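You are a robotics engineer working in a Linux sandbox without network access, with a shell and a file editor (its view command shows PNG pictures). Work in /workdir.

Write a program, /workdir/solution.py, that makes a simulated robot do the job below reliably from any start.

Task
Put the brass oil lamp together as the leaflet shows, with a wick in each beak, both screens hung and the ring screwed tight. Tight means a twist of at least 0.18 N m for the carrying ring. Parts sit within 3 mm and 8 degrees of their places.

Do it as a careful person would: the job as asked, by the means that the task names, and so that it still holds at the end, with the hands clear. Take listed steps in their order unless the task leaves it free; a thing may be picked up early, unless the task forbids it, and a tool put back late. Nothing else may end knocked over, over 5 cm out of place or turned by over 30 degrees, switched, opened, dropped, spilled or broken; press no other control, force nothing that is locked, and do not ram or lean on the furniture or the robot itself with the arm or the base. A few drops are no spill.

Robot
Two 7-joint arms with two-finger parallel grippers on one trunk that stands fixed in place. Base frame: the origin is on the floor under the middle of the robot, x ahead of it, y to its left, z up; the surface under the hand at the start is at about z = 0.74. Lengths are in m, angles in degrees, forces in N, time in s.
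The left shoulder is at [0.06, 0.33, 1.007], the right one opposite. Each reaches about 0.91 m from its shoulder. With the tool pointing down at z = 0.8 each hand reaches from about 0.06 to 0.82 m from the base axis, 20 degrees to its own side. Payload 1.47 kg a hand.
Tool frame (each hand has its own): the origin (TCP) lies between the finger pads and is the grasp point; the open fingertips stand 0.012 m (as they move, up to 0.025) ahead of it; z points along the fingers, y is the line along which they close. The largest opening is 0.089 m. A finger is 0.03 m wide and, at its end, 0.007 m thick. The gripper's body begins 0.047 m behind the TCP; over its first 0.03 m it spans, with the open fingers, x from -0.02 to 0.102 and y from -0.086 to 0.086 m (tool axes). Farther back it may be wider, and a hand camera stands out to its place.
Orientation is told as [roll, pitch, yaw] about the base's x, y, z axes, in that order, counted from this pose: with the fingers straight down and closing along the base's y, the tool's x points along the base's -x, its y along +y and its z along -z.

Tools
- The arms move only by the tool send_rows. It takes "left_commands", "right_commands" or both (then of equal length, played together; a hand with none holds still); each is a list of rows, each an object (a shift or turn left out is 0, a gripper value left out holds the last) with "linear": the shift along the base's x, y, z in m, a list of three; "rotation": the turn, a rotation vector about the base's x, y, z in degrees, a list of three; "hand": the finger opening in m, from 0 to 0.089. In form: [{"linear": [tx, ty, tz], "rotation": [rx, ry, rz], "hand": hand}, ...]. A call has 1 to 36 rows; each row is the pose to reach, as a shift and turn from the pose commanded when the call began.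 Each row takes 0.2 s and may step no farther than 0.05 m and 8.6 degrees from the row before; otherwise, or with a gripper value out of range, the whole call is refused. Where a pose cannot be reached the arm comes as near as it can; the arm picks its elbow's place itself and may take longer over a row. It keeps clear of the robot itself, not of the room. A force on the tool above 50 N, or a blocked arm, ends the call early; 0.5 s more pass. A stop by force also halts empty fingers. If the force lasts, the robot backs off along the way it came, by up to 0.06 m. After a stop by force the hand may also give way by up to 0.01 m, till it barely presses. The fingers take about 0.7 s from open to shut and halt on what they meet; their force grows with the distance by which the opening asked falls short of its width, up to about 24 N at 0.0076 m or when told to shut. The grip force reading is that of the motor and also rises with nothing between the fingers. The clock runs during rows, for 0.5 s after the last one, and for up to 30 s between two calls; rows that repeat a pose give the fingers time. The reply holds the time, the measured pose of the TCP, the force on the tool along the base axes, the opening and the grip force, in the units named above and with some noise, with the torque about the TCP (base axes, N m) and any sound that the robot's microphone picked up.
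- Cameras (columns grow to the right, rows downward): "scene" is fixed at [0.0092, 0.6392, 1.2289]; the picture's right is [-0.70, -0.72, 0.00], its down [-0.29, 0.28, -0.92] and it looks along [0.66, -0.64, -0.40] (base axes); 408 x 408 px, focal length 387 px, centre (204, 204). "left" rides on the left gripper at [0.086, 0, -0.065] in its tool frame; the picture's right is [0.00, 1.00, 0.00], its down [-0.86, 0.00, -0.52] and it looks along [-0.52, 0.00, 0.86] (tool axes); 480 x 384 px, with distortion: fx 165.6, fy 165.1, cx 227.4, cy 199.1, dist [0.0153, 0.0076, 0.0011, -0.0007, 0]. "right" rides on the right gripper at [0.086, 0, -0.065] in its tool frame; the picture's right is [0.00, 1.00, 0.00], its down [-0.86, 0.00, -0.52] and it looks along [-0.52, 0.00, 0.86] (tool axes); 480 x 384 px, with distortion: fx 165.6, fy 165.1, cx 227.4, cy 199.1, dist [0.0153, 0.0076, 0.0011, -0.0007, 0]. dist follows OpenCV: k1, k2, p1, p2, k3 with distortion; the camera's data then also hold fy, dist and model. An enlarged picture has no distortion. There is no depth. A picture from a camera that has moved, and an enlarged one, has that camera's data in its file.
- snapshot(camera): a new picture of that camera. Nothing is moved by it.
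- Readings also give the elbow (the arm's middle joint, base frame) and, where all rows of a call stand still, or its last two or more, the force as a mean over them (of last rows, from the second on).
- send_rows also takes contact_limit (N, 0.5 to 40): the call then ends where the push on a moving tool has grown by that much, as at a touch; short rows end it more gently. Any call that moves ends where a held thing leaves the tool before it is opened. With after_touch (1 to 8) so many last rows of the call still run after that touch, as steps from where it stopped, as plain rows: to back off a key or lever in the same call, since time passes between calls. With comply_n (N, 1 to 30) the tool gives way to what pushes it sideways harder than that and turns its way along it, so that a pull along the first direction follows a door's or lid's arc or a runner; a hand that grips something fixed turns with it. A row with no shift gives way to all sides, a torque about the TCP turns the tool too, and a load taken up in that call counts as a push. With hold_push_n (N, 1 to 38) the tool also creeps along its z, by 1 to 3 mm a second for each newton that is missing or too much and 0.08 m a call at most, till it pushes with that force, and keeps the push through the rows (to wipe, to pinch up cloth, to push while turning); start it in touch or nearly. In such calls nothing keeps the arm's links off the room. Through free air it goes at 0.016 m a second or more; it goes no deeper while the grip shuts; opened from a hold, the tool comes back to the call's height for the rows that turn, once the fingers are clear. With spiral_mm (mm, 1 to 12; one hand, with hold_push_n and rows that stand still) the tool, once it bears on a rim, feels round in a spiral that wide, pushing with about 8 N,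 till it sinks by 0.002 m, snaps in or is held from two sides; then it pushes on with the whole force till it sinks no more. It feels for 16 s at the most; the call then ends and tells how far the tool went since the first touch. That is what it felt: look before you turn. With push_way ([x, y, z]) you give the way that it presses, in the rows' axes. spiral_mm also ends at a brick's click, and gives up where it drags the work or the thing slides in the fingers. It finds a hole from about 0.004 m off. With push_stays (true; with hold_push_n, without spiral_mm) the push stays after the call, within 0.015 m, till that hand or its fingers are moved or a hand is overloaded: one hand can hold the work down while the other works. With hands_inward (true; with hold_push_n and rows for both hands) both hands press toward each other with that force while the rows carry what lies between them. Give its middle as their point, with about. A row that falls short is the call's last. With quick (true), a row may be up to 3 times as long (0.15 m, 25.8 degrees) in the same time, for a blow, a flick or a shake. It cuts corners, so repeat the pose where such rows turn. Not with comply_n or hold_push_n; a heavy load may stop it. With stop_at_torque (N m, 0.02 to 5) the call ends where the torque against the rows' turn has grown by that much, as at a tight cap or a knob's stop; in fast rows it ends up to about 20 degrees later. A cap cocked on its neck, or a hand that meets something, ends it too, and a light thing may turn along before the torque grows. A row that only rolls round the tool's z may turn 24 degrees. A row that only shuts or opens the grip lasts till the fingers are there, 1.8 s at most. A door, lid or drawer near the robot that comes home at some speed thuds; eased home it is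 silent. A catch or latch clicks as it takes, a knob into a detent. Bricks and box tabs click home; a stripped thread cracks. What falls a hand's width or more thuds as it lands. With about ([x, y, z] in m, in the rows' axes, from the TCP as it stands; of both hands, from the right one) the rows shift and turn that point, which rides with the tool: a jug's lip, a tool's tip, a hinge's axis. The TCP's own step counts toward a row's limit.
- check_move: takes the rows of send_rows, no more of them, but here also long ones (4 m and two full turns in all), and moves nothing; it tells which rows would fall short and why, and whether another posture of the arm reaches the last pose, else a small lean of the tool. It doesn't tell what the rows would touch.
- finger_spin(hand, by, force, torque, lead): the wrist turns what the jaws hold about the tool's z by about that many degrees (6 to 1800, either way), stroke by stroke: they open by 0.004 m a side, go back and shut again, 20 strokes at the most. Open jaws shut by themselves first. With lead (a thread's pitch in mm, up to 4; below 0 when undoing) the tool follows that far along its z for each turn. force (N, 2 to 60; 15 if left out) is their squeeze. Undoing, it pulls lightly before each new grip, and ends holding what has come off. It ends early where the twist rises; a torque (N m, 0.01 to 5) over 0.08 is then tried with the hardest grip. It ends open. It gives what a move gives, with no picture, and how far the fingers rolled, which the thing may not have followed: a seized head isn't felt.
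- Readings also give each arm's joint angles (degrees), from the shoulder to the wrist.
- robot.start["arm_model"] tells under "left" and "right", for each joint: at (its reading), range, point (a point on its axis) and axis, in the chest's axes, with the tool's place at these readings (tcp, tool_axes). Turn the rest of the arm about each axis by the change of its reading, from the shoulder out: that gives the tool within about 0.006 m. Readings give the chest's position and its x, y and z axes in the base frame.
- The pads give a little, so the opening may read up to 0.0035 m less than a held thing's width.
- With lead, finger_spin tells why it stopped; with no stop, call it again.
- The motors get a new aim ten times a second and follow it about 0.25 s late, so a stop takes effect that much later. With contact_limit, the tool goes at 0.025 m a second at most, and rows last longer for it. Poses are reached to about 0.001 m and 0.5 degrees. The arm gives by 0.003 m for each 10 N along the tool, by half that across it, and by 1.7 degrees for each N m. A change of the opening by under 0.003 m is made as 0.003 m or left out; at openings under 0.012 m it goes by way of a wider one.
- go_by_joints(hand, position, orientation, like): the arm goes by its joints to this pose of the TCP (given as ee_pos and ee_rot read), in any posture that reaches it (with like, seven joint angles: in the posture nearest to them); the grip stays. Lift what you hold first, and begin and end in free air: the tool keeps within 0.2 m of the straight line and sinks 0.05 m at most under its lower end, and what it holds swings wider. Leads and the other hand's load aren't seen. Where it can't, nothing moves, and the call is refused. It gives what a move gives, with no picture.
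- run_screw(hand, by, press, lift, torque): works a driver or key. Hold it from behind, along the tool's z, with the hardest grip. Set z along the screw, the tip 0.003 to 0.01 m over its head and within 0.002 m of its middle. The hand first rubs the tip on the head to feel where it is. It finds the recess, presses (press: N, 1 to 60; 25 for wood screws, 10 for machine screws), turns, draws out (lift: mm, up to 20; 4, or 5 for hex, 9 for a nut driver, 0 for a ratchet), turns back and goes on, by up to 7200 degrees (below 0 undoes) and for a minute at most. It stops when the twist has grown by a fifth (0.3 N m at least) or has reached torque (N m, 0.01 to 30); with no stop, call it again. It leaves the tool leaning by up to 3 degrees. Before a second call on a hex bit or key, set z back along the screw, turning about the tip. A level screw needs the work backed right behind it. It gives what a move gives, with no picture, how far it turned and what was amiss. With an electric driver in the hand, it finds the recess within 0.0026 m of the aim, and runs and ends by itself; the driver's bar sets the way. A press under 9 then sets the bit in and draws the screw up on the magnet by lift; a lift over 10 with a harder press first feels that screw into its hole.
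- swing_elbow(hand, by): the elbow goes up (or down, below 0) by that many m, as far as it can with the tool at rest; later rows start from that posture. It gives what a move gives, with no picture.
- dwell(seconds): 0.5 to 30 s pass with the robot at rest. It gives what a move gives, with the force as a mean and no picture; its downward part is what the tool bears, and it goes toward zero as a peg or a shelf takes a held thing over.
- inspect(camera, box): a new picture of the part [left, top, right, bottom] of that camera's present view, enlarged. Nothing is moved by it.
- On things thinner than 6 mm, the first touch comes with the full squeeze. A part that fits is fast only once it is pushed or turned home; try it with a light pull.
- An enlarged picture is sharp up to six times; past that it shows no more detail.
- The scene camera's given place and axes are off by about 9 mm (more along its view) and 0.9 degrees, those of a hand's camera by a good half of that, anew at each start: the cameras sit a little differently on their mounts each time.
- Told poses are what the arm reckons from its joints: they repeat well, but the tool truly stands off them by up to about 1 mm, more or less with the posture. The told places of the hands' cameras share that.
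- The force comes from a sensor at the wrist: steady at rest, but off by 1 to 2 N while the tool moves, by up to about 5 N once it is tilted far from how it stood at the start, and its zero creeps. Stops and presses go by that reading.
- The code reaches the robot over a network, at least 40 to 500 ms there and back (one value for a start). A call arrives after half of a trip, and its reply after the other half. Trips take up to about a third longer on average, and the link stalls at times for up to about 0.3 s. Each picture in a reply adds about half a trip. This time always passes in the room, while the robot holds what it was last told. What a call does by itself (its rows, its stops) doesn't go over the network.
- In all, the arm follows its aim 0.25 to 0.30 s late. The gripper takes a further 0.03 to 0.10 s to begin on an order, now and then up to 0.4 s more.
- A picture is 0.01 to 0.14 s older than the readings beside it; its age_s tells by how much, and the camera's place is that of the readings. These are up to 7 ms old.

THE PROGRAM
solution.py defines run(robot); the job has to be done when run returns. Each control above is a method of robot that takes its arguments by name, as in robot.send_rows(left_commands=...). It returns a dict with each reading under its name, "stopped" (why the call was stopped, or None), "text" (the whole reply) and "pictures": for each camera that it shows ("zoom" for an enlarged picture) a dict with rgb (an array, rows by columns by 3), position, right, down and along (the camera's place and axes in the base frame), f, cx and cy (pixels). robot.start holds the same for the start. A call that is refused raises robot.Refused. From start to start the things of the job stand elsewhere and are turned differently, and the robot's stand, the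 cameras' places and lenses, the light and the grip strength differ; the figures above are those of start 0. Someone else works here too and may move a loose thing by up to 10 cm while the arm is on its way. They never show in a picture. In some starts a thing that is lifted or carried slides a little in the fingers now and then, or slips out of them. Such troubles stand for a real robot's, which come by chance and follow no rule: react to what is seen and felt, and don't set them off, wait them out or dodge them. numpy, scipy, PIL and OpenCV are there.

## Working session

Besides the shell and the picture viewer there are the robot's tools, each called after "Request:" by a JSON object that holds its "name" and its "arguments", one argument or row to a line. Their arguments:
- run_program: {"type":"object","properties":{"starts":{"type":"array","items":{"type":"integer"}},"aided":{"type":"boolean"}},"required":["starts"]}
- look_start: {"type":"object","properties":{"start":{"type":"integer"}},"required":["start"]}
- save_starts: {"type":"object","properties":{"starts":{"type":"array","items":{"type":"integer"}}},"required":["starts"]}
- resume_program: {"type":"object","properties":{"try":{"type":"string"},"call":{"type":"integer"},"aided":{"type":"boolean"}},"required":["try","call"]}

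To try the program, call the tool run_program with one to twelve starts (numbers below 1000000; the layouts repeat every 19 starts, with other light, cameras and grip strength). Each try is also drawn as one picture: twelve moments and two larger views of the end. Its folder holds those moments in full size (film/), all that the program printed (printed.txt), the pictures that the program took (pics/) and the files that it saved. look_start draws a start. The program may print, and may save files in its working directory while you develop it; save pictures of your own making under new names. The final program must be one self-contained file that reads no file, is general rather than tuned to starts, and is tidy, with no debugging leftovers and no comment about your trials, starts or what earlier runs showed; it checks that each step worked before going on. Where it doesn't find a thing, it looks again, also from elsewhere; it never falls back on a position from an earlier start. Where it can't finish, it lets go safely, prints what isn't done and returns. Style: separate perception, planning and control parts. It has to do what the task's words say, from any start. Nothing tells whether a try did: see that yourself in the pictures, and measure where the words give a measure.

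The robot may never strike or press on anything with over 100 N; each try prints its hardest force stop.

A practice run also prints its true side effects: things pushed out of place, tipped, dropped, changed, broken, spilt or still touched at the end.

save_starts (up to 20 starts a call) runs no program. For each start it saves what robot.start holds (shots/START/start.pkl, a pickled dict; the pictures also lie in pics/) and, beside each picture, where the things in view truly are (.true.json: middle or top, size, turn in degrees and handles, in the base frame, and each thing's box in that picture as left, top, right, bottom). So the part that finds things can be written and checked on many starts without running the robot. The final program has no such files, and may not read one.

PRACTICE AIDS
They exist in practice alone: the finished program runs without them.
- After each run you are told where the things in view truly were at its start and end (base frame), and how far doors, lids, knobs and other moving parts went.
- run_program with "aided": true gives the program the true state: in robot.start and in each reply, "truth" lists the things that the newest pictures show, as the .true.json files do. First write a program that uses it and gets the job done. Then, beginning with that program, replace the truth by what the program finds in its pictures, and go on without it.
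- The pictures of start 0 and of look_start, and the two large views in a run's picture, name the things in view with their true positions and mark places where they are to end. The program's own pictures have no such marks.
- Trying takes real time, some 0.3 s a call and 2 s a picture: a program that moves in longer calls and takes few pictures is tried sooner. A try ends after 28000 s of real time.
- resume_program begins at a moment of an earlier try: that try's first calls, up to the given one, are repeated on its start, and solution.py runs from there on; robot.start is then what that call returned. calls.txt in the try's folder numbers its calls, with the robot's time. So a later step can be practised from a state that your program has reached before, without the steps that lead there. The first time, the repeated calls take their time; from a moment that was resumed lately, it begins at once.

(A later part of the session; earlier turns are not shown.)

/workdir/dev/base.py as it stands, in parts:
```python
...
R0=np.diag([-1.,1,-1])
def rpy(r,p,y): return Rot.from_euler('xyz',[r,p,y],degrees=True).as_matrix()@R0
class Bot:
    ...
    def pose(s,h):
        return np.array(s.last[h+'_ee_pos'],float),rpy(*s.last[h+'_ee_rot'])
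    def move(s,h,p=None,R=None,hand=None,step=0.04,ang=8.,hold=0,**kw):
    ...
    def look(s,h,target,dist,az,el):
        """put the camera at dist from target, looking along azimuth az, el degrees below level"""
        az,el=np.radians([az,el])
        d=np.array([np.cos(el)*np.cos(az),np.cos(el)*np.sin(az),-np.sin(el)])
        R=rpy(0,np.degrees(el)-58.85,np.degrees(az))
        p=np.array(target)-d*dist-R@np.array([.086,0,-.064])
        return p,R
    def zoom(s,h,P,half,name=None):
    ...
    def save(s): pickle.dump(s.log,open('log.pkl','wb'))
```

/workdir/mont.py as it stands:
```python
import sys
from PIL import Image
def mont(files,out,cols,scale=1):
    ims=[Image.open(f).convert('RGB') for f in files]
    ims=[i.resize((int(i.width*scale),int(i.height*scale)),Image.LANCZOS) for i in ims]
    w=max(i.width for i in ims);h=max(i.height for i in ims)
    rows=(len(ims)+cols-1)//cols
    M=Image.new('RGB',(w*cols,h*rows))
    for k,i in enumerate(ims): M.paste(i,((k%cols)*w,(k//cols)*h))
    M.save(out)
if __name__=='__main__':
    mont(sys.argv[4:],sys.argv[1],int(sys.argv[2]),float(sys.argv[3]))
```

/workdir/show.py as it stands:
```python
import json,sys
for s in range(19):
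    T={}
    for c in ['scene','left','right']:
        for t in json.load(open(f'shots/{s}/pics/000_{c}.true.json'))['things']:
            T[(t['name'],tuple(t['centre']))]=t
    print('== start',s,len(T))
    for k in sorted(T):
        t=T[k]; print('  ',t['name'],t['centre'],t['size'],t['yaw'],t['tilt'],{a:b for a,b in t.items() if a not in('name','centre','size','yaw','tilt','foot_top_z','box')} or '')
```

View /workdir/v/a.png

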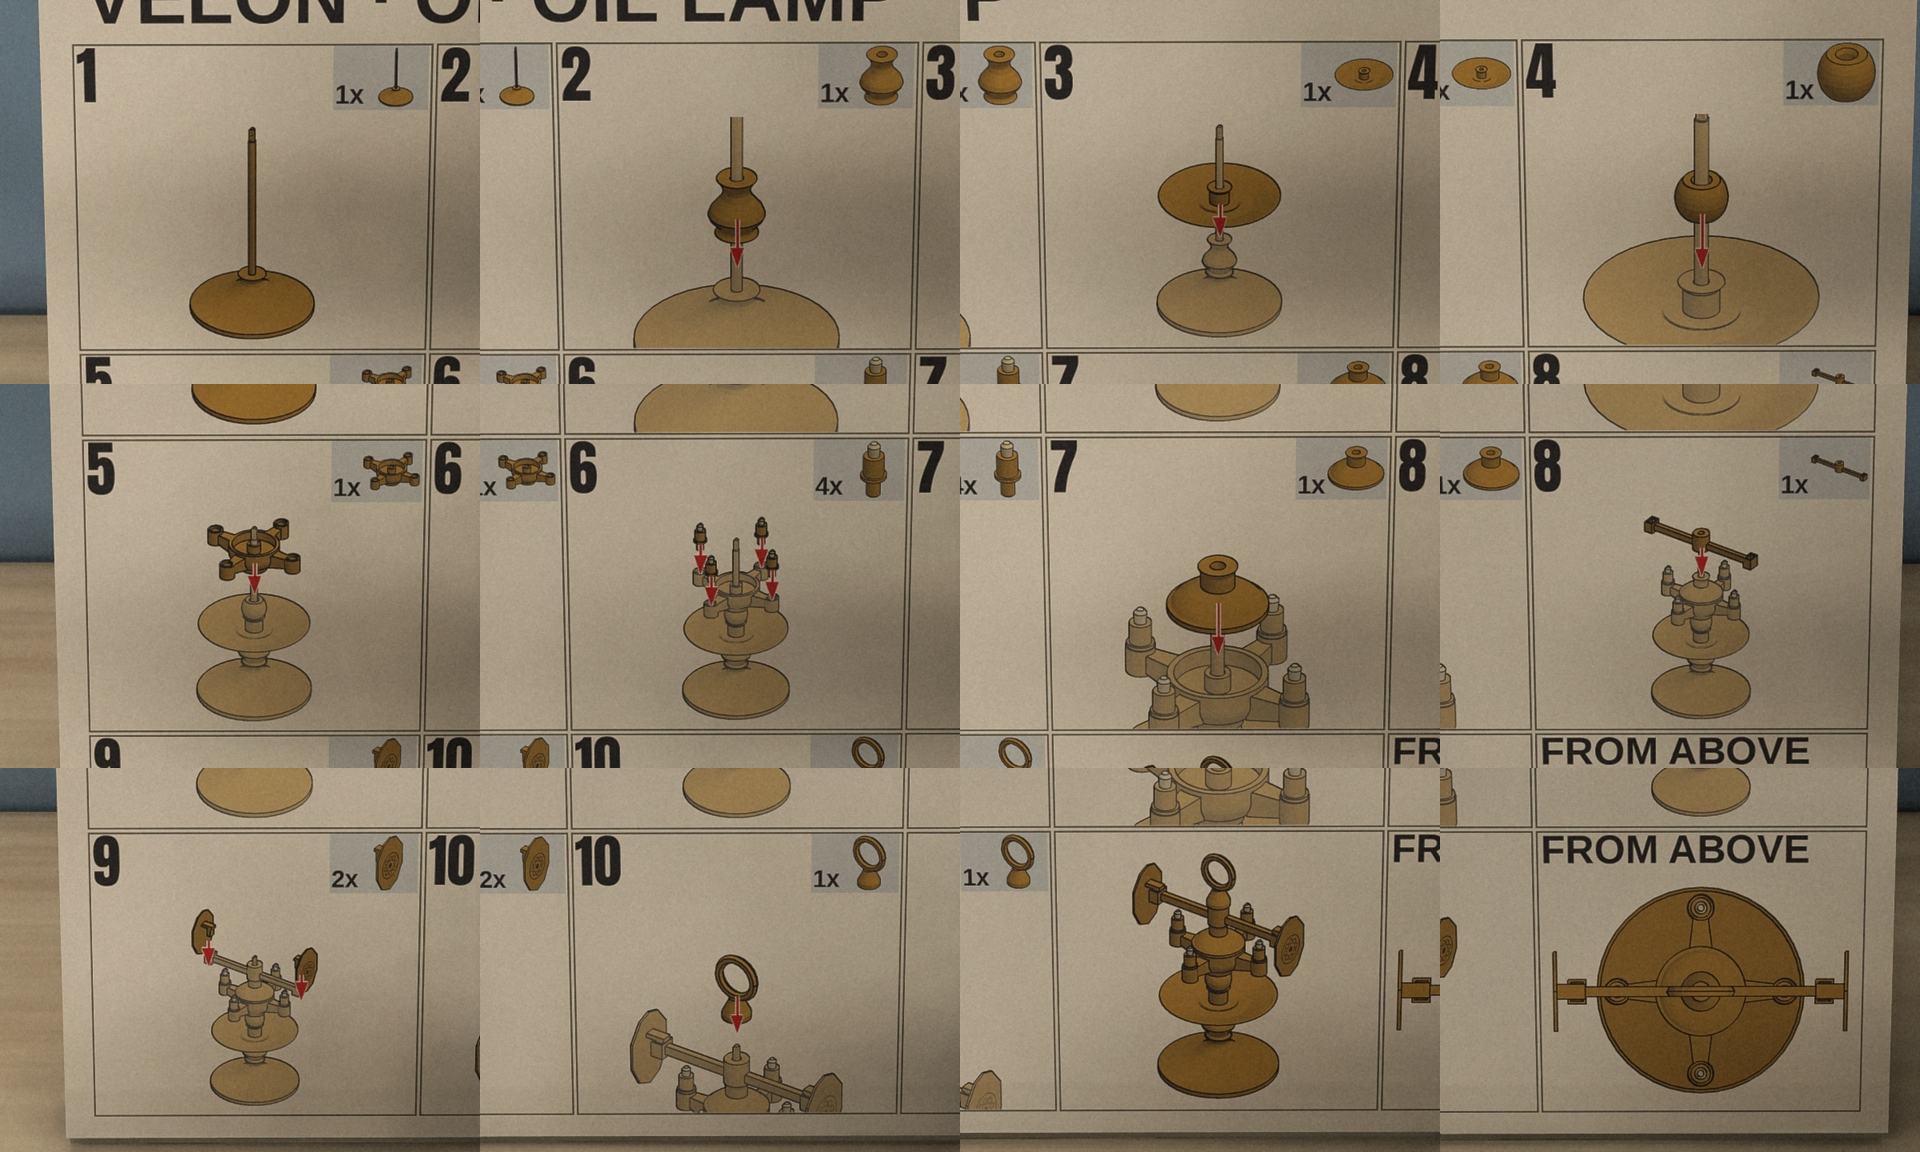

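```bash
cd /workdir
cat > dev/e1.py <<'E'
def run(robot):
    b=Bot(robot)
    def view(h,name,T,half,vs):
        for k,(d,az,el) in enumerate(vs):
            p,R=b.look(h,T,d,az,el)
            q=b.cmd[h][0]
            if k==0 :
                b.move(h,[q[0],q[1],1.02]); b.move(h,[p[0],p[1],1.02],R)
            b.move(h,p,R,hold=1)
            b.zoom(h,T,half,f'{name}{k}')
    b.move('left',[.3,.45,1.1])
    view('right','arm',[.371,-.224,.751],.075,[(.2,0,90),(.22,0,30)])
    view('right','armend',[.371,-.294,.751],.016,[(.17,0,90),(.2,0,30),(.2,70,35)])
    view('right','armhub',[.371,-.224,.751],.016,[(.17,0,90),(.2,0,30)])
    view('right','ring',[.35,-.348,.748],.034,[(.17,0,90),(.2,0,30),(.2,80,30),(.2,-70,30)])
    view('right','scrA',[.461,-.295,.748],.038,[(.17,0,90),(.2,0,30),(.2,80,25),(.2,-50,30)])
    view('right','scrB',[.42,-.392,.748],.038,[(.17,0,90),(.2,20,25),(.2,80,25),(.2,-60,25)])
    view('right','wick',[.339,-.063,.757],.02,[(.17,0,90),(.2,40,25)])
    view('right','rest',[.487,-.15,.772],.07,[(.22,0,90),(.22,20,35)])
    view('right','stand',[.272,-.2,.753],.09,[(.22,0,80),(.22,20,45)])
    q=b.cmd['right'][0]; b.move('right',[q[0],q[1],1.05]); b.move('right',[.35,-.4,1.1],R0)
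    view('left','bal',[.389,.017,.759],.024,[(.17,0,90),(.2,-40,25)])
    view('left','bead',[.227,.198,.75],.018,[(.17,0,80),(.2,-60,30)])
    view('left','dish',[.347,.248,.75],.062,[(.17,0,90),(.2,-30,22)])
    view('left','font',[.339,.436,.755],.06,[(.17,0,90),(.2,0,22),(.2,22,45)])
    view('left','cover',[.626,.225,.753],.03,[(.17,0,90),(.2,0,22)])
    view('left','tip',[.502,.061,.937],.018,[(.17,-30,90),(.17,-30,30),(.17,-30,0)])
    view('left','foot',[.502,.061,.77],.06,[(.25,-60,25)])
    b.save()
E
cat dev/base.py dev/e1.py > solution.py
```

```text
(no output)
```

Request:
{"name": "run_program", "arguments": {
  "starts": [5],
  "aided": true
}}

```text
start 5: the program ran to its end; ended at 209 s after 155 calls; force stops 1, the hardest at 60 N; side effects: pressed on wall porch east with the arm or base; picture: runs/005_start5/film.png
truly, at the start (base frame, m): lamp foot middle [0.502, 0.061, 0.844], turned -177.0 degrees; lamp baluster middle [0.389, 0.017, 0.759], turned 150.0 degrees; drip dish middle [0.347, 0.248, 0.75], turned 25.0 degrees; brass bead middle [0.227, 0.198, 0.75], turned 157.0 degrees; oil font middle [0.339, 0.436, 0.755], turned -112.0 degrees; wick holder middle [0.41, -0.169, 0.757], turned -102.0 degrees; wick holder middle [0.21, 0.111, 0.757], turned 107.0 degrees; wick holder middle [0.339, -0.063, 0.757], turned 28.0 degrees; domed cover middle [0.626, 0.225, 0.753], turned 94.0 degrees; screen arm middle [0.371, -0.224, 0.751], turned -90.0 degrees; lamp screen middle [0.461, -0.295, 0.746], turned 93.0 degrees; lamp screen middle [0.42, -0.392, 0.746], turned -67.0 degrees; carrying ring middle [0.35, -0.348, 0.748], turned -179.0 degrees; screen rest middle [0.487, -0.15, 0.772], turned -90.0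 degrees; wick stand middle [0.272, -0.2, 0.753], turned -90.0 degrees; leaflet middle [0.727, -0.194, 0.873], turned -90.0 degrees
truly, at the end (base frame, m): lamp foot middle [0.502, 0.061, 0.845], turned -177.0 degrees; lamp baluster middle [0.389, 0.017, 0.759], turned 150.0 degrees; drip dish middle [0.347, 0.248, 0.75], turned 25.0 degrees; brass bead middle [0.227, 0.198, 0.75], turned 157.0 degrees; oil font middle [0.339, 0.436, 0.755], turned -112.0 degrees; wick holder middle [0.41, -0.169, 0.757], turned -102.0 degrees; wick holder middle [0.21, 0.111, 0.757], turned 107.0 degrees; wick holder middle [0.339, -0.063, 0.757], turned 28.0 degrees; wick holder middle [0.212, -0.258, 0.757], turned 77.0 degrees; domed cover middle [0.626, 0.225, 0.753], turned 94.0 degrees; screen arm middle [0.371, -0.224, 0.751], turned -90.0 degrees; lamp screen middle [0.461, -0.295, 0.746], turned 93.0 degrees; lamp screen middle [0.42, -0.392, 0.746], turned -67.0 degrees; carrying ring middle [0.35, -0.348, 0.748], turned -179.0 degrees; wick stand middle [0.272, -0.2, 0.753], turned -90.0 degrees; screen rest middle [0.463, -0.154, 0.772], turned -85.0 degrees
 (forearm on something outside); the commanded pose is now the measured one
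short right [ 0.4071 -0.4651  0.8273] [-0.0072  0.0765 -0.0067]
short right [ 0.2822 -0.1107  1.02  ] [-0.0001 -0.0009 -0.1599]
short right [ 0.5275 -0.15    1.02  ] [-0.0005 -0.0003 -0.1599]
short right [ 0.5275 -0.15    0.8927] [ 0.0074  0.0016 -0.1358]
STOP stopped in row 3 (right hand): the force on the tool passed its limit at 60 N (the readings are from after the stop); the commanded pose is now the measured one
short right [ 0.4159 -0.1759  0.8744] [ 0.1035  0.0264 -0.1178]
short right [ 0.5194 -0.1495  1.02  ] [0.     0.003  0.0007]
short right [ 0.2909 -0.2     0.8789] [0.0001 0.003  0.001 ]
STOP stopped in row 4 (right hand): the arm was blocked (forearm on something outside); the commanded pose is now the measured one
short right [ 0.2187 -0.2194  0.867 ] [0.0431 0.0148 0.0066]
STOP stopped in row 3 (right hand): the arm was blocked (forearm on something outside); the commanded pose is now the measured one
short right [ 0.2618 -0.2046  1.05  ] [ 0.0005 -0.0001 -0.124 ]
STOP stopped in row 3 (right hand): the arm was blocked; the commanded pose is now the measured one
short right [ 0.35 -0.4   1.1 ] [-0.0794  0.1774 -0.1581]
STOP stopped in row 6 (right hand): the arm was blocked (forearm on something outside); the commanded pose is now the measured one
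short left [0.1935 0.256  0.8354] [ 0.0299 -0.0303 -0.0014]
short left [0.2792 0.2871 0.8253] [ 0.0455 -0.0159 -0.0025]
short left [0.2792 0.2871 1.02  ] [ 0.0458 -0.0157 -0.0025]
short left [0.3795 0.436  1.02  ] [ 0.0456 -0.0153 -0.0016]
short left [0.3795 0.436  0.8257] [ 0.0452 -0.0156 -0.0028]
short left [0.2608 0.436  0.8303] [ 0.0459 -0.0161 -0.0026]
short left [0.2995 0.42   0.8549] [ 0.0459 -0.0156 -0.0022]
short left [0.2995 0.42   1.02  ] [ 0.0454 -0.0159 -0.0016]
short left [0.6665 0.225  1.02  ] [-0.1046  0.0638 -0.0021]
short left [0.6665 0.225  0.8237] [-0.1048  0.0643 -0.0023]
short left [0.5478 0.225  0.8283] [-0.1046  0.0639 -0.002 ]
short left [0.5478 0.225  1.02  ] [-0.105   0.0642 -0.0018]
short left [0.5371 0.0408 1.02  ] [-0.1047  0.0641 -0.0026]
short left [0.5371 0.0408 1.0077] [-0.1049  0.064  -0.0023]
short left [0.4665 0.0815 1.0074] [-0.1046  0.0645 -0.0022]
short left [0.4407 0.0964 0.9775] [-0.0981  0.0601  0.0057]
short left [0.4407 0.0964 1.02  ] [-0.0978  0.0596  0.0055]
short left [0.4422 0.1645 1.02  ] [-0.0979  0.0602  0.0055]
short left [0.4422 0.1645 0.8704] [-0.0976  0.06    0.0053]
```

```bash
cd /workdir; d=runs/005_start5; head -30 $d/printed.txt; python3 mont.py v/a.png 4 1 $d/arm[01].png $d/armend?.png $d/armhub?.png $d/wick0.png $d/ring?.png;  python3 mont.py v/b.png 4 1 $d/scr??.png $d/wick1.png $d/bal?.png $d/bead0.png
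```

```text
STOP stopped in row 9 (right hand): the arm was blocked (forearm on something outside); the commanded pose is now the measured one
short right [ 0.2867 -0.224   0.8464] [ 0.0121 -0.0015 -0.0009]
STOP stopped in row 2 (right hand): the arm was blocked; the commanded pose is now the measured one
short right [ 0.2988 -0.2255  1.02  ] [ 0.0007 -0.0016 -0.1721]
STOP stopped in row 1 (right hand): the arm was blocked; the commanded pose is now the measured one
short right [ 0.4115 -0.294   1.02  ] [-0.1108  0.0644 -0.1736]
STOP stopped in row 1 (right hand): the arm was blocked; the commanded pose is now the measured one
short right [ 0.4115 -0.294   0.8217] [-0.1093  0.0614  0.0247]
STOP stopped in row 1 (right hand): the arm was blocked (forearm on something outside); the commanded pose is now the measured one
short right [ 0.304  -0.294   0.8364] [-0.0006  0.0602  0.0104]
STOP stopped in row 1 (right hand): the arm was blocked (forearm on something outside); the commanded pose is now the measured one
short right [ 0.3507 -0.3497  0.842 ] [-0.0463  0.1145  0.0046]
STOP stopped in row 2 (right hand): the arm was blocked (forearm on something outside); the commanded pose is now the measured one
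short right [ 0.3044 -0.2352  1.02  ] [-0.0002 -0.0077 -0.1691]
short right [ 0.304  -0.224   0.8364] [ 0.0113  0.0003 -0.0019]
short right [ 0.304 -0.224  1.02 ] [ 0.011  -0.0003 -0.0021]
short right [ 0.3905 -0.348   1.02  ] [ 0.0117  0.0006 -0.0016]
STOP stopped in row 7 (right hand): the arm was blocked (forearm on something outside); the commanded pose is now the measured one
short right [ 0.3905 -0.348   0.8187] [0.0135 0.0006 0.0298]
STOP stopped in row 5 (right hand): the arm was blocked; the commanded pose is now the measured one
short right [ 0.283  -0.348   0.8334] [0.0774 0.0021 0.0086]
STOP stopped in row 2 (right hand): the arm was blocked (forearm on something outside); the commanded pose is now the measured one
short right [ 0.3384 -0.414   0.8334] [0.0189 0.0693 0.0078]
STOP stopped in row 12 (right hand): the arm was blocked; the commanded pose is now the measured one
short right [ 0.4481 -0.3681  0.8273] [-0.0032  0.0088 -0.0004]
STOP stopped in row 6 (right hand): the arm was blocked; the commanded pose is now the measured one
short right [ 0.3503 -0.4174  0.8273] [ 0.0532  0.0269 -0.0055]
STOP stopped in row 2 (right hand): the arm was blocked (forearm on something outside); the commanded pose is now the measured one
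short right [ 0.4071 -0.4651  0.8273] [-0.0072  0.0765 -0.0067]
short right [ 0.2822 -0.1107  1.02  ] [-0.0001 -0.0009 -0.1599]
```

View /workdir/v/a.png

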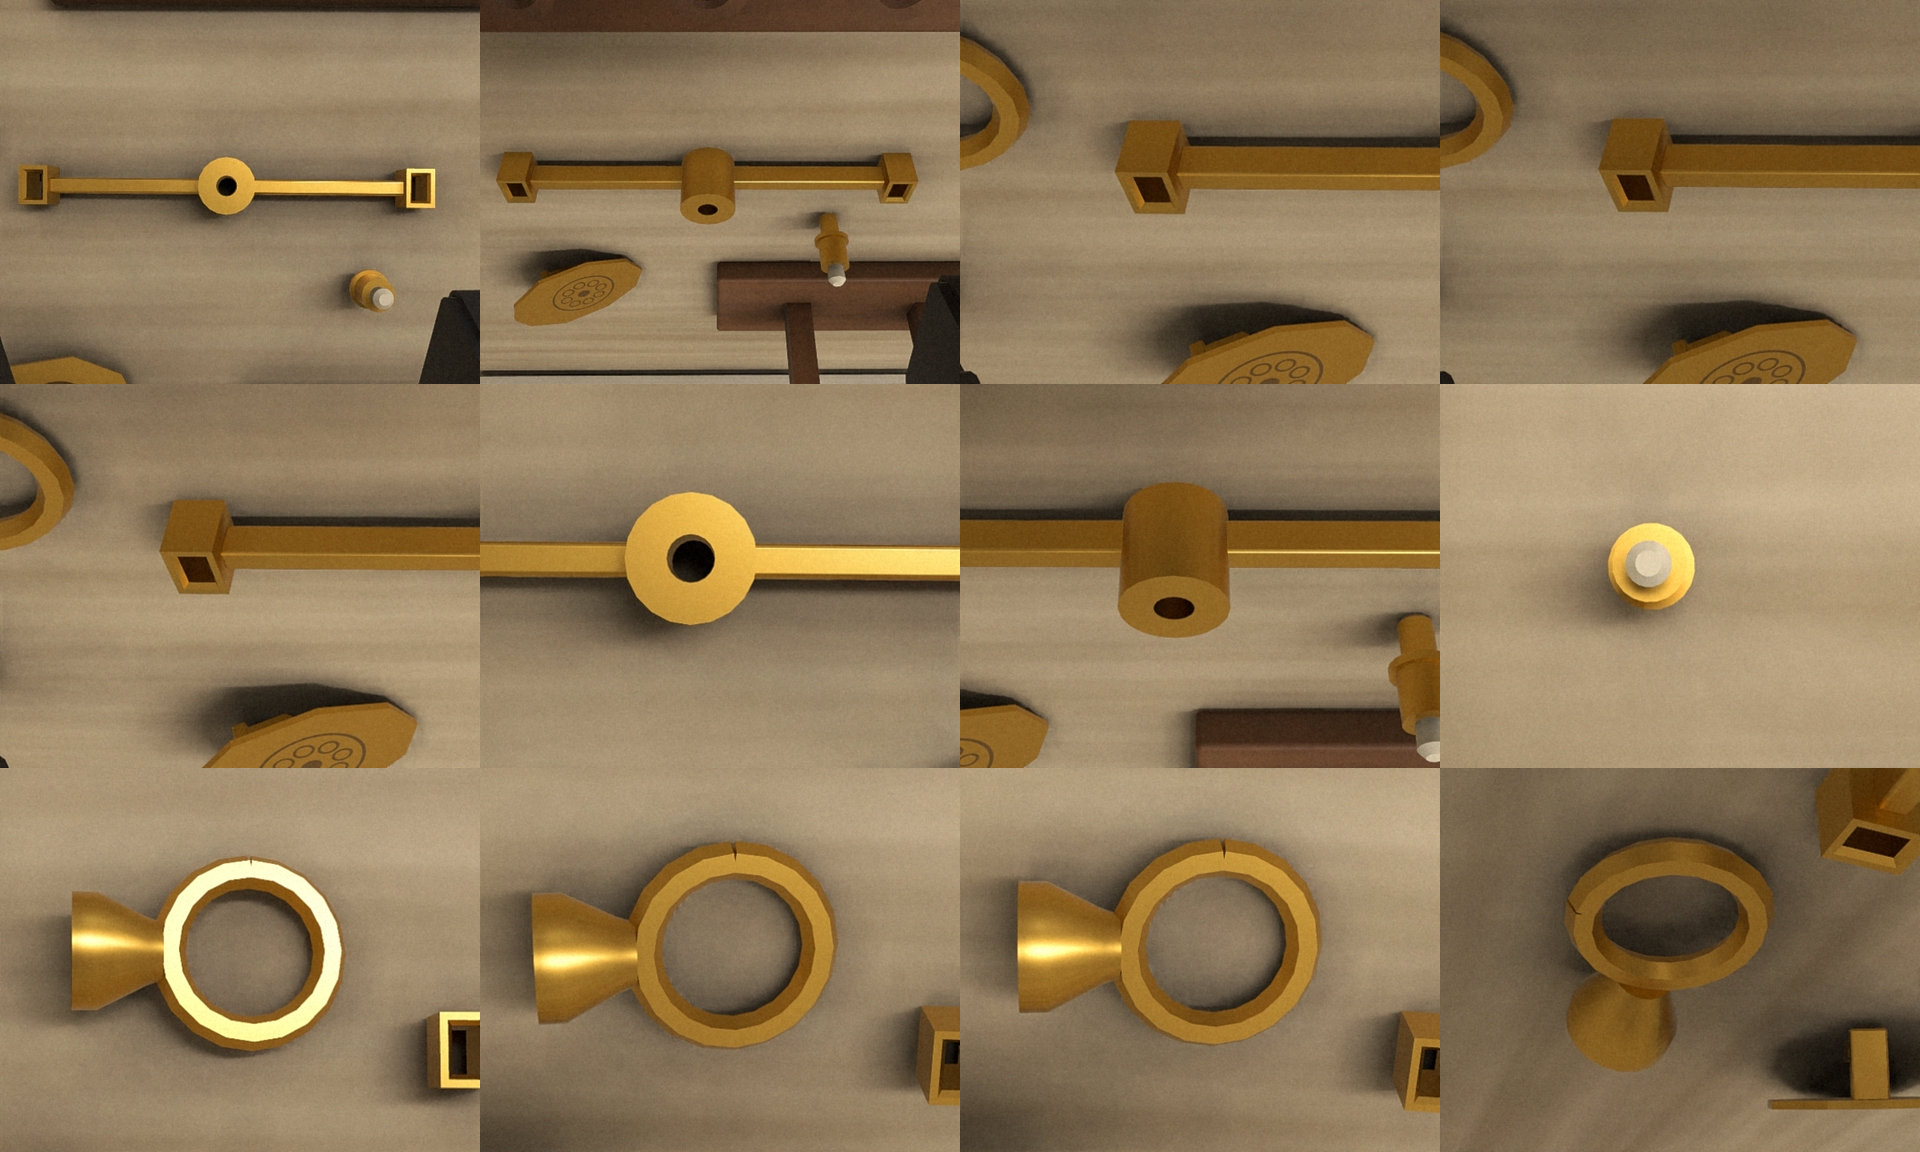

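View /workdir/v/b.png

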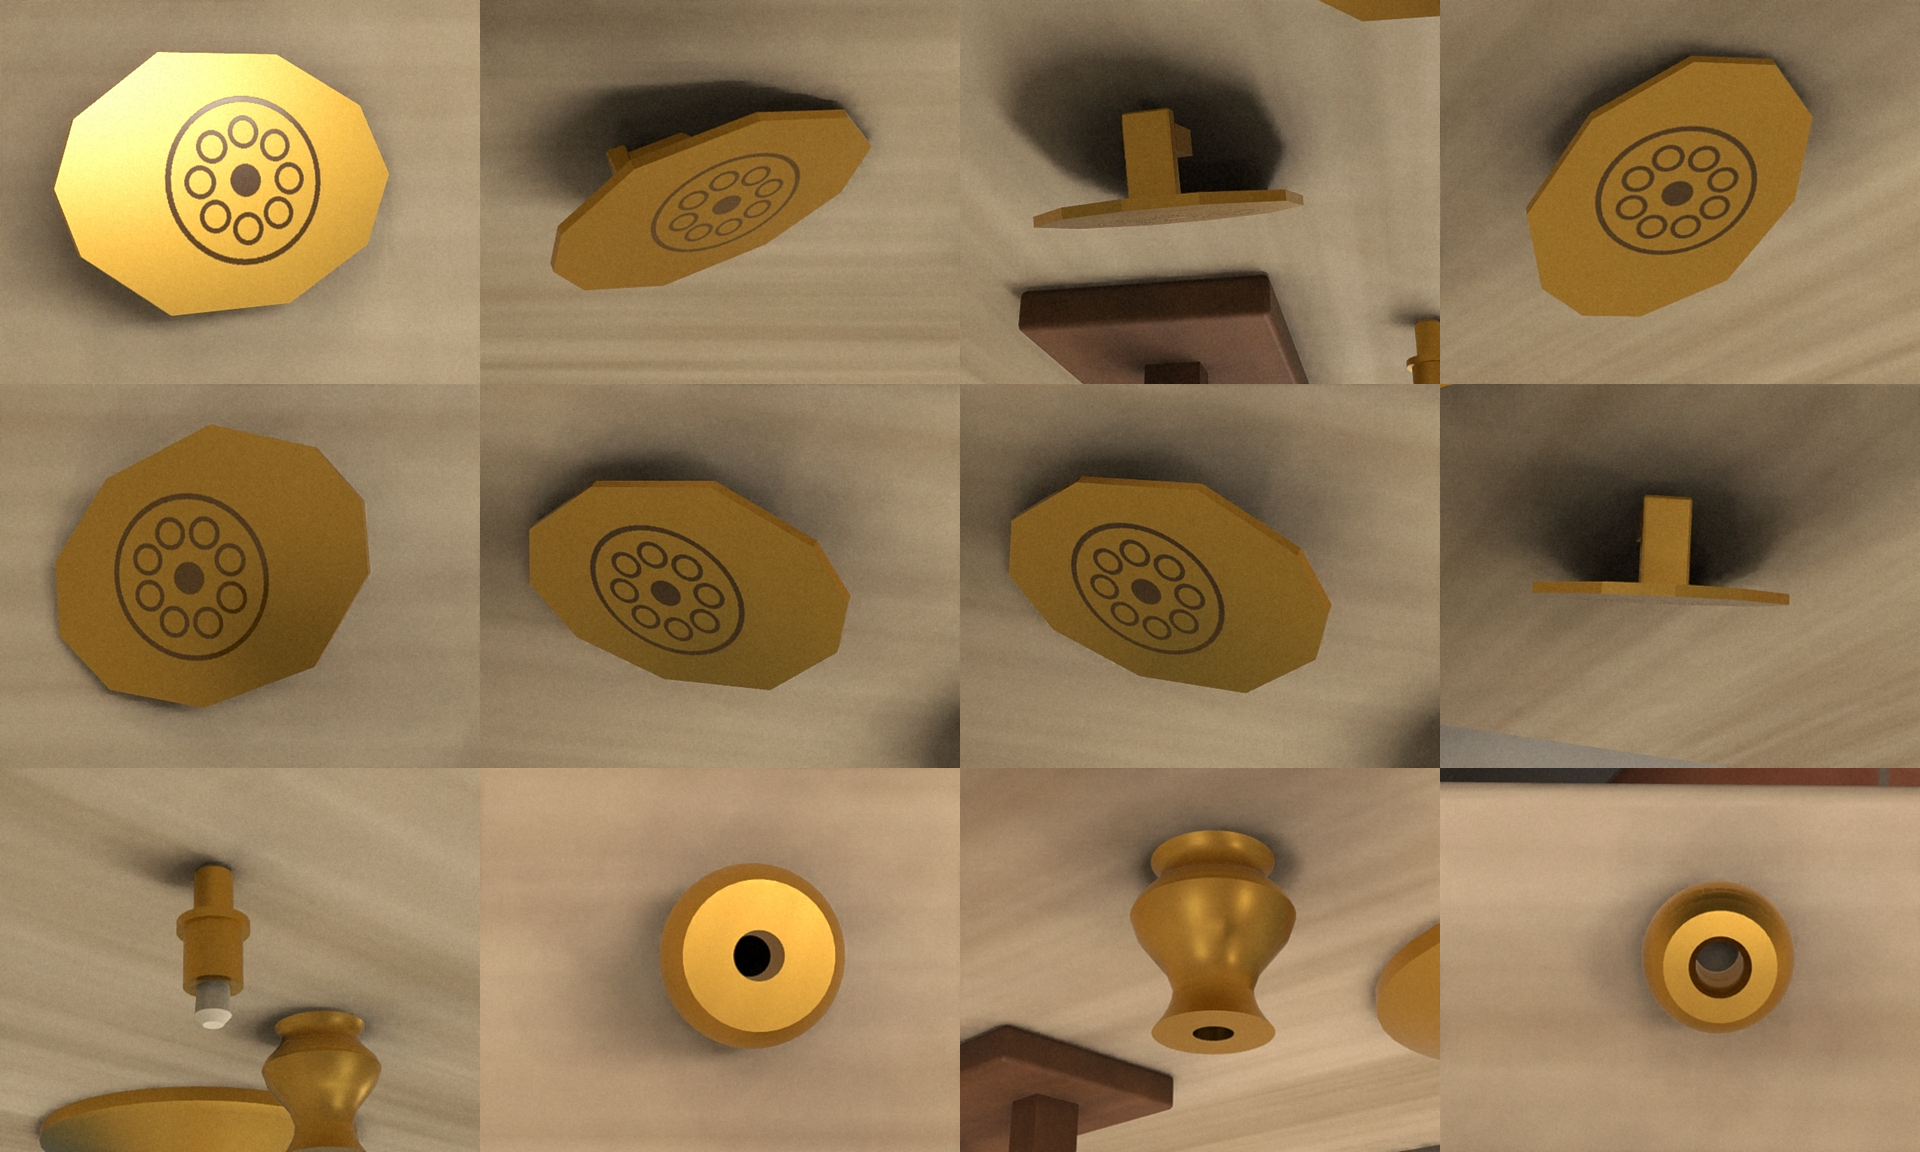

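```bash
cd /workdir; cat > dev/e1.py <<'E'
def run(robot):
    b=Bot(robot)
    r=robot.check_move(left_commands=[{'linear':[.1,.1,-.1],'rotation':[0,-30,0]}]); print({k:v for k,v in r.items()})
    r=robot.check_move(left_commands=[{'linear':[.1,.1,-.1]},{'linear':[.5,.1,-.1]}]); print(r['text'])
    r=robot.check_move(left_commands=[{'rotation':[0,0,170]},{'rotation':[0,0,-170]}]); print(r['text'])
    rng=np.random.default_rng(0); D=[]
    b.move('right',[.3,-.35,1.1])
    for i in range(60):
        p=rng.uniform([.3,.1,1.0],[.6,.5,1.1]); R=rpy(rng.uniform(-25,25),rng.uniform(-45,30),rng.uniform(-50,100))
        if i%3==2: p=b.cmd['left'][0]+rng.normal(size=3)*.02; R=b.cmd['left'][1]
        q0=b.last['left_joint angles']; a=b.cmd['left']
        r=b.move('left',p,R,step=.04 if i<40 else .015,ang=8 if i<40 else 4)
        D.append((q0,a,(p,R),r['left_joint angles'],b.pose('left'),r['left_elbow'],r['time']))
        if len(r['text'].split('\n'))>20: print(r['text'].split('\n')[:2])
        if np.linalg.norm(b.pose('left')[0]-p)>.003: b.cmd['left']=b.pose('left')
    pickle.dump(D,open('D.pkl','wb'))
    r=robot.swing_elbow(hand='left',by=-.05); print(r['text'])
    r=robot.swing_elbow(hand='left',by=.15); print(r['left_joint angles'],r['left_elbow'],r['text'][:200])
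    r=robot.go_by_joints(hand='left',position=[.45,.2,1.05],orientation=[0,0,0],like=[15,-10,0,110,0,60,-160]); print(r['text'])
    b.last=r; b.cmd['left']=b.pose('left')
    for i in range(4):
        r=b.move('left',[.45,.2,1.05-.03*(i%2)]);print(r['left_joint angles'])
    r=robot.go_by_joints(hand='left',position=[.45,.2,1.05],orientation=[0,0,0],like=[-40,-30,60,110,30,80,-160]); print(r['left_joint angles'],r['time'])
    b.last=r; b.cmd['left']=b.pose('left')
    for i in range(6):
        r=b.move('left',[.45,.2,1.05-.03*(i%2)]);print(r['left_joint angles'])
E
cat dev/base.py dev/e1.py > solution.py
```

```text
(no output)
```

Request:
{"name": "run_program", "arguments": {
  "starts": [1]
}}

```text
start 1: the program ran to its end; ended at 185 s after 78 calls; force stops 0; side effects: none; picture: runs/006_start1/film.png
truly, at the start (base frame, m): lamp foot middle [0.65, -0.189, 0.844], turned -1.0 degrees; lamp baluster middle [0.516, 0.337, 0.759], turned 121.0 degrees; drip dish middle [0.621, 0.05, 0.75], turned -101.0 degrees; brass bead middle [0.446, 0.053, 0.75], turned 145.0 degrees; oil font middle [0.398, 0.169, 0.755], turned 93.0 degrees; wick holder middle [0.494, -0.036, 0.757], turned -113.0 degrees; wick holder middle [0.394, -0.286, 0.747], turned -128.0 degrees; wick holder middle [0.536, -0.586, 0.757], turned -89.0 degrees; wick holder middle [0.364, -0.258, 0.757], turned 177.0 degrees; domed cover middle [0.684, 0.181, 0.753], turned 94.0 degrees; screen arm middle [0.465, -0.184, 0.751], turned 98.0 degrees; lamp screen middle [0.676, -0.059, 0.746], turned 133.0 degrees; lamp screen middle [0.443, -0.27, 0.746], turned 113.0 degrees; carrying ring middle [0.593, -0.539, 0.748], turned -72.0 degrees; wick stand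 middle [0.372, -0.4, 0.753], turned -90.0 degrees; screen rest middle [0.557, -0.384, 0.772], turned -105.0 degrees
truly, at the end (base frame, m): lamp foot middle [0.65, -0.189, 0.844], turned -1.0 degrees; lamp baluster middle [0.516, 0.337, 0.759], turned 121.0 degrees; drip dish middle [0.621, 0.05, 0.75], turned -101.0 degrees; brass bead middle [0.446, 0.053, 0.75], turned 145.0 degrees; oil font middle [0.398, 0.169, 0.755], turned 93.0 degrees; wick holder middle [0.494, -0.036, 0.757], turned -113.0 degrees; wick holder middle [0.394, -0.286, 0.747], turned -128.0 degrees; wick holder middle [0.536, -0.586, 0.757], turned -89.0 degrees; wick holder middle [0.364, -0.258, 0.757], turned 177.0 degrees; domed cover middle [0.684, 0.181, 0.753], turned 94.0 degrees; screen arm middle [0.465, -0.184, 0.751], turned 98.0 degrees; lamp screen middle [0.676, -0.059, 0.746], turned 133.0 degrees; lamp screen middle [0.443, -0.27, 0.746], turned 113.0 degrees; carrying ring middle [0.593, -0.539, 0.748], turned -72.0 degrees; wick stand middle [0.372, -0.4, 0.753], turned -90.0 degrees; screen rest middle [0.557, -0.384, 0.772], turned -105.0 degrees
.0238 -0.0186  0.0022]
['time: 86.3', 'left_ee_pos: [0.5474, 0.4065, 1.0809]']
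short left [0.5966 0.1732 1.0963] [-0.0049 -0.0001 -0.002 ]
['time: 92.4', 'left_ee_pos: [0.5917, 0.1731, 1.0943]']
short left [0.5945 0.4375 1.0424] [-0.0064 -0.0249  0.0021]
['time: 101.3', 'left_ee_pos: [0.5881, 0.4126, 1.0445]']
time: 169.2
left_ee_pos: [0.5717, 0.1626, 0.9992]
left_ee_rot: [23.0, 8.8, 97.1]
left_ft_force: [-0.1, -0.2, -0.3]
left_wrist_torque: [-0.01, -0.01, 0.0]
left_finger_gap: 0.089
left_grip_force: 0.1
left_joint angles: [-28.7, 49.3, 71.0, 69.5, -24.1, 101.7, -48.9]
left_elbow: [0.288, 0.398, 1.1849]
right_ee_pos: [0.2999, -0.3496, 1.0998]
right_ee_rot: [0.0, 0.0, 0.0]
right_ft_force: [0.0, -0.1, -0.1]
right_wrist_torque: [0.01, -0.02, 0.0]
right_finger_gap: 0.089
right_grip_force: 0.1
right_joint angles: [-53.6, -54.5, 25.5, 130.9, 20.9, 100.0, 145.7]
right_elbow: [-0.0469, -0.147, 1.216]
chest position: [-0.0, 0.0, 1.0071]
chest axes: [[1.0, 0.0001, 0.0], [-0.0001, 1.0, 0.0], [0.0, 0.0, 1.0]]
[-5.3, 32.0, 24.5, 70.5, 4.4, 97.8, -67.0] [0.257, 0.3259, 1.23] time: 170.8
left_ee_pos: [0.5717, 0.1621, 0.9989]
left_ee_rot: [23.1, 8.8, 97.0]
left_ft_force: [-0.4, 0.1, 0.1]
left_wrist_torque: [-0.03, -0.07, 0.01]
left_finger_gap: 0.089
left_grip_force: 0.1
lef
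time: 173.6
left_ee_pos: [0.4496, 0.1997, 1.0502]
left_ee_rot: [-0.2, 0.0, -0.1]
left_ft_force: [-0.4, 0.2, -0.2]
left_wrist_torque: [-0.04, -0.07, 0.0]
left_finger_gap: 0.089
left_grip_force: 0.1
left_joint angles: [18.2, -13.4, 0.2, 117.3, 0.2, 75.9, -161.8]
left_elbow: [0.044, 0.335, 1.3041]
right_ee_pos: [0.2998, -0.3495, 1.0999]
right_ee_rot: [0.0, 0.0, 0.0]
right_ft_force: [0.1, -0.1, -0.1]
right_wrist_torque: [0.01, 0.01, -0.01]
right_finger_gap: 0.089
right_grip_force: 0.1
right_joint angles: [-53.6, -54.5, 25.5, 130.9, 20.9, 100.0, 145.7]
right_elbow: [-0.0469, -0.147, 1.216]
chest position: [-0.0, 0.0, 1.0071]
chest axes: [[1.0, 0.0001, 0.0], [-0.0001, 1.0, 0.0], [0.0, 0.0, 1.0]]
[18.1, -13.3, 0.2, 117.2, 0.2, 76.0, -161.7]
[18.1, -12.9, 0.1, 121.9, 0.2, 71.0, -161.8]
[18.2, -13.3, 0.1, 117.3, 0.2, 75.9, -161.8]
[18.3, -12.9, 0.0, 121.8, 0.2, 71.0, -161.7]
[-31.8, -19.2, 43.0, 117.0, 13.3, 77.5, -173.3] 179.3
[-31.7, -19.0, 43.0, 116.9, 13.2, 77.5, -173.0]
[-30.8, -18.5, 43.5, 121.5, 13.2, 72.5, -172.8]
[-30.3, -18.7, 42.0, 117.0, 12.7, 77.2, -172.7]
[-31.5, -18.6, 44.0, 121.4, 13.5, 72.6, -173.0]
[-30.9, -19.0, 42.4, 117.1, 13.0, 77.3, -172.8]
[-30.1, -18.3, 43.0, 121.5, 13.0, 72.5, -172.6]
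```

```bash
cd /workdir; cat $(ls -d runs/*|tail -1)/printed.txt | head -40
```

```text
{'stopped': None, 'text': 'every row is in reach', 'every row is in reach': '', 'pictures': {}}
left hand would fall short: row 2 (row 2: the arm is stretched; short by 0.204 m and 0.0 degrees; no clear posture reaches the last pose from here)
left hand would fall short: row 2 (row 2: joint 7 at its end (1 is at the shoulder); short by 0.001 m and 89.0 degrees; another posture of the arm reaches the last pose)
short left [0.482  0.3918 1.0544] [ 0.0007 -0.0079 -0.0023]
['time: 10.8', 'left_ee_pos: [0.4827, 0.3839, 1.0521]']
short left [0.4909 0.4048 1.0495] [-0.0082 -0.021   0.0027]
['time: 12.5', 'left_ee_pos: [0.4827, 0.3838, 1.0522]']
short left [0.564  0.4249 1.0668] [-0.0006 -0.0083 -0.0025]
['time: 71.1', 'left_ee_pos: [0.5634, 0.4166, 1.0643]']
short left [0.5738 0.4064 1.0915] [-0.0298 -0.0013 -0.0098]
['time: 85.2', 'left_ee_pos: [0.544, 0.4051, 1.0817]']
short left [0.5712 0.4251 1.0787] [-0.0238 -0.0186  0.0022]
['time: 86.3', 'left_ee_pos: [0.5474, 0.4065, 1.0809]']
short left [0.5966 0.1732 1.0963] [-0.0049 -0.0001 -0.002 ]
['time: 92.4', 'left_ee_pos: [0.5917, 0.1731, 1.0943]']
short left [0.5945 0.4375 1.0424] [-0.0064 -0.0249  0.0021]
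['time: 101.3', 'left_ee_pos: [0.5881, 0.4126, 1.0445]']
time: 169.2
left_ee_pos: [0.5717, 0.1626, 0.9992]
left_ee_rot: [23.0, 8.8, 97.1]
left_ft_force: [-0.1, -0.2, -0.3]
left_wrist_torque: [-0.01, -0.01, 0.0]
left_finger_gap: 0.089
left_grip_force: 0.1
left_joint angles: [-28.7, 49.3, 71.0, 69.5, -24.1, 101.7, -48.9]
left_elbow: [0.288, 0.398, 1.1849]
right_ee_pos: [0.2999, -0.3496, 1.0998]
right_ee_rot: [0.0, 0.0, 0.0]
right_ft_force: [0.0, -0.1, -0.1]
right_wrist_torque: [0.01, -0.02, 0.0]
right_finger_gap: 0.089
right_grip_force: 0.1
right_joint angles: [-53.6, -54.5, 25.5, 130.9, 20.9, 100.0, 145.7]
right_elbow: [-0.0469, -0.147, 1.216]
chest position: [-0.0, 0.0, 1.0071]
chest axes: [[1.0, 0.0001, 0.0], [-0.0001, 1.0, 0.0], [0.0, 0.0, 1.0]]
[-5.3, 32.0, 24.5, 70.5, 4.4, 97.8, -67.0] [0.257, 0.3259, 1.23] time: 170.8
left_ee_pos: [0.5717, 0.1621, 0.9989]
left_ee_rot: [23.1, 8.8, 97.0]
left_ft_force: [-0.4, 0.1, 0.1]
```

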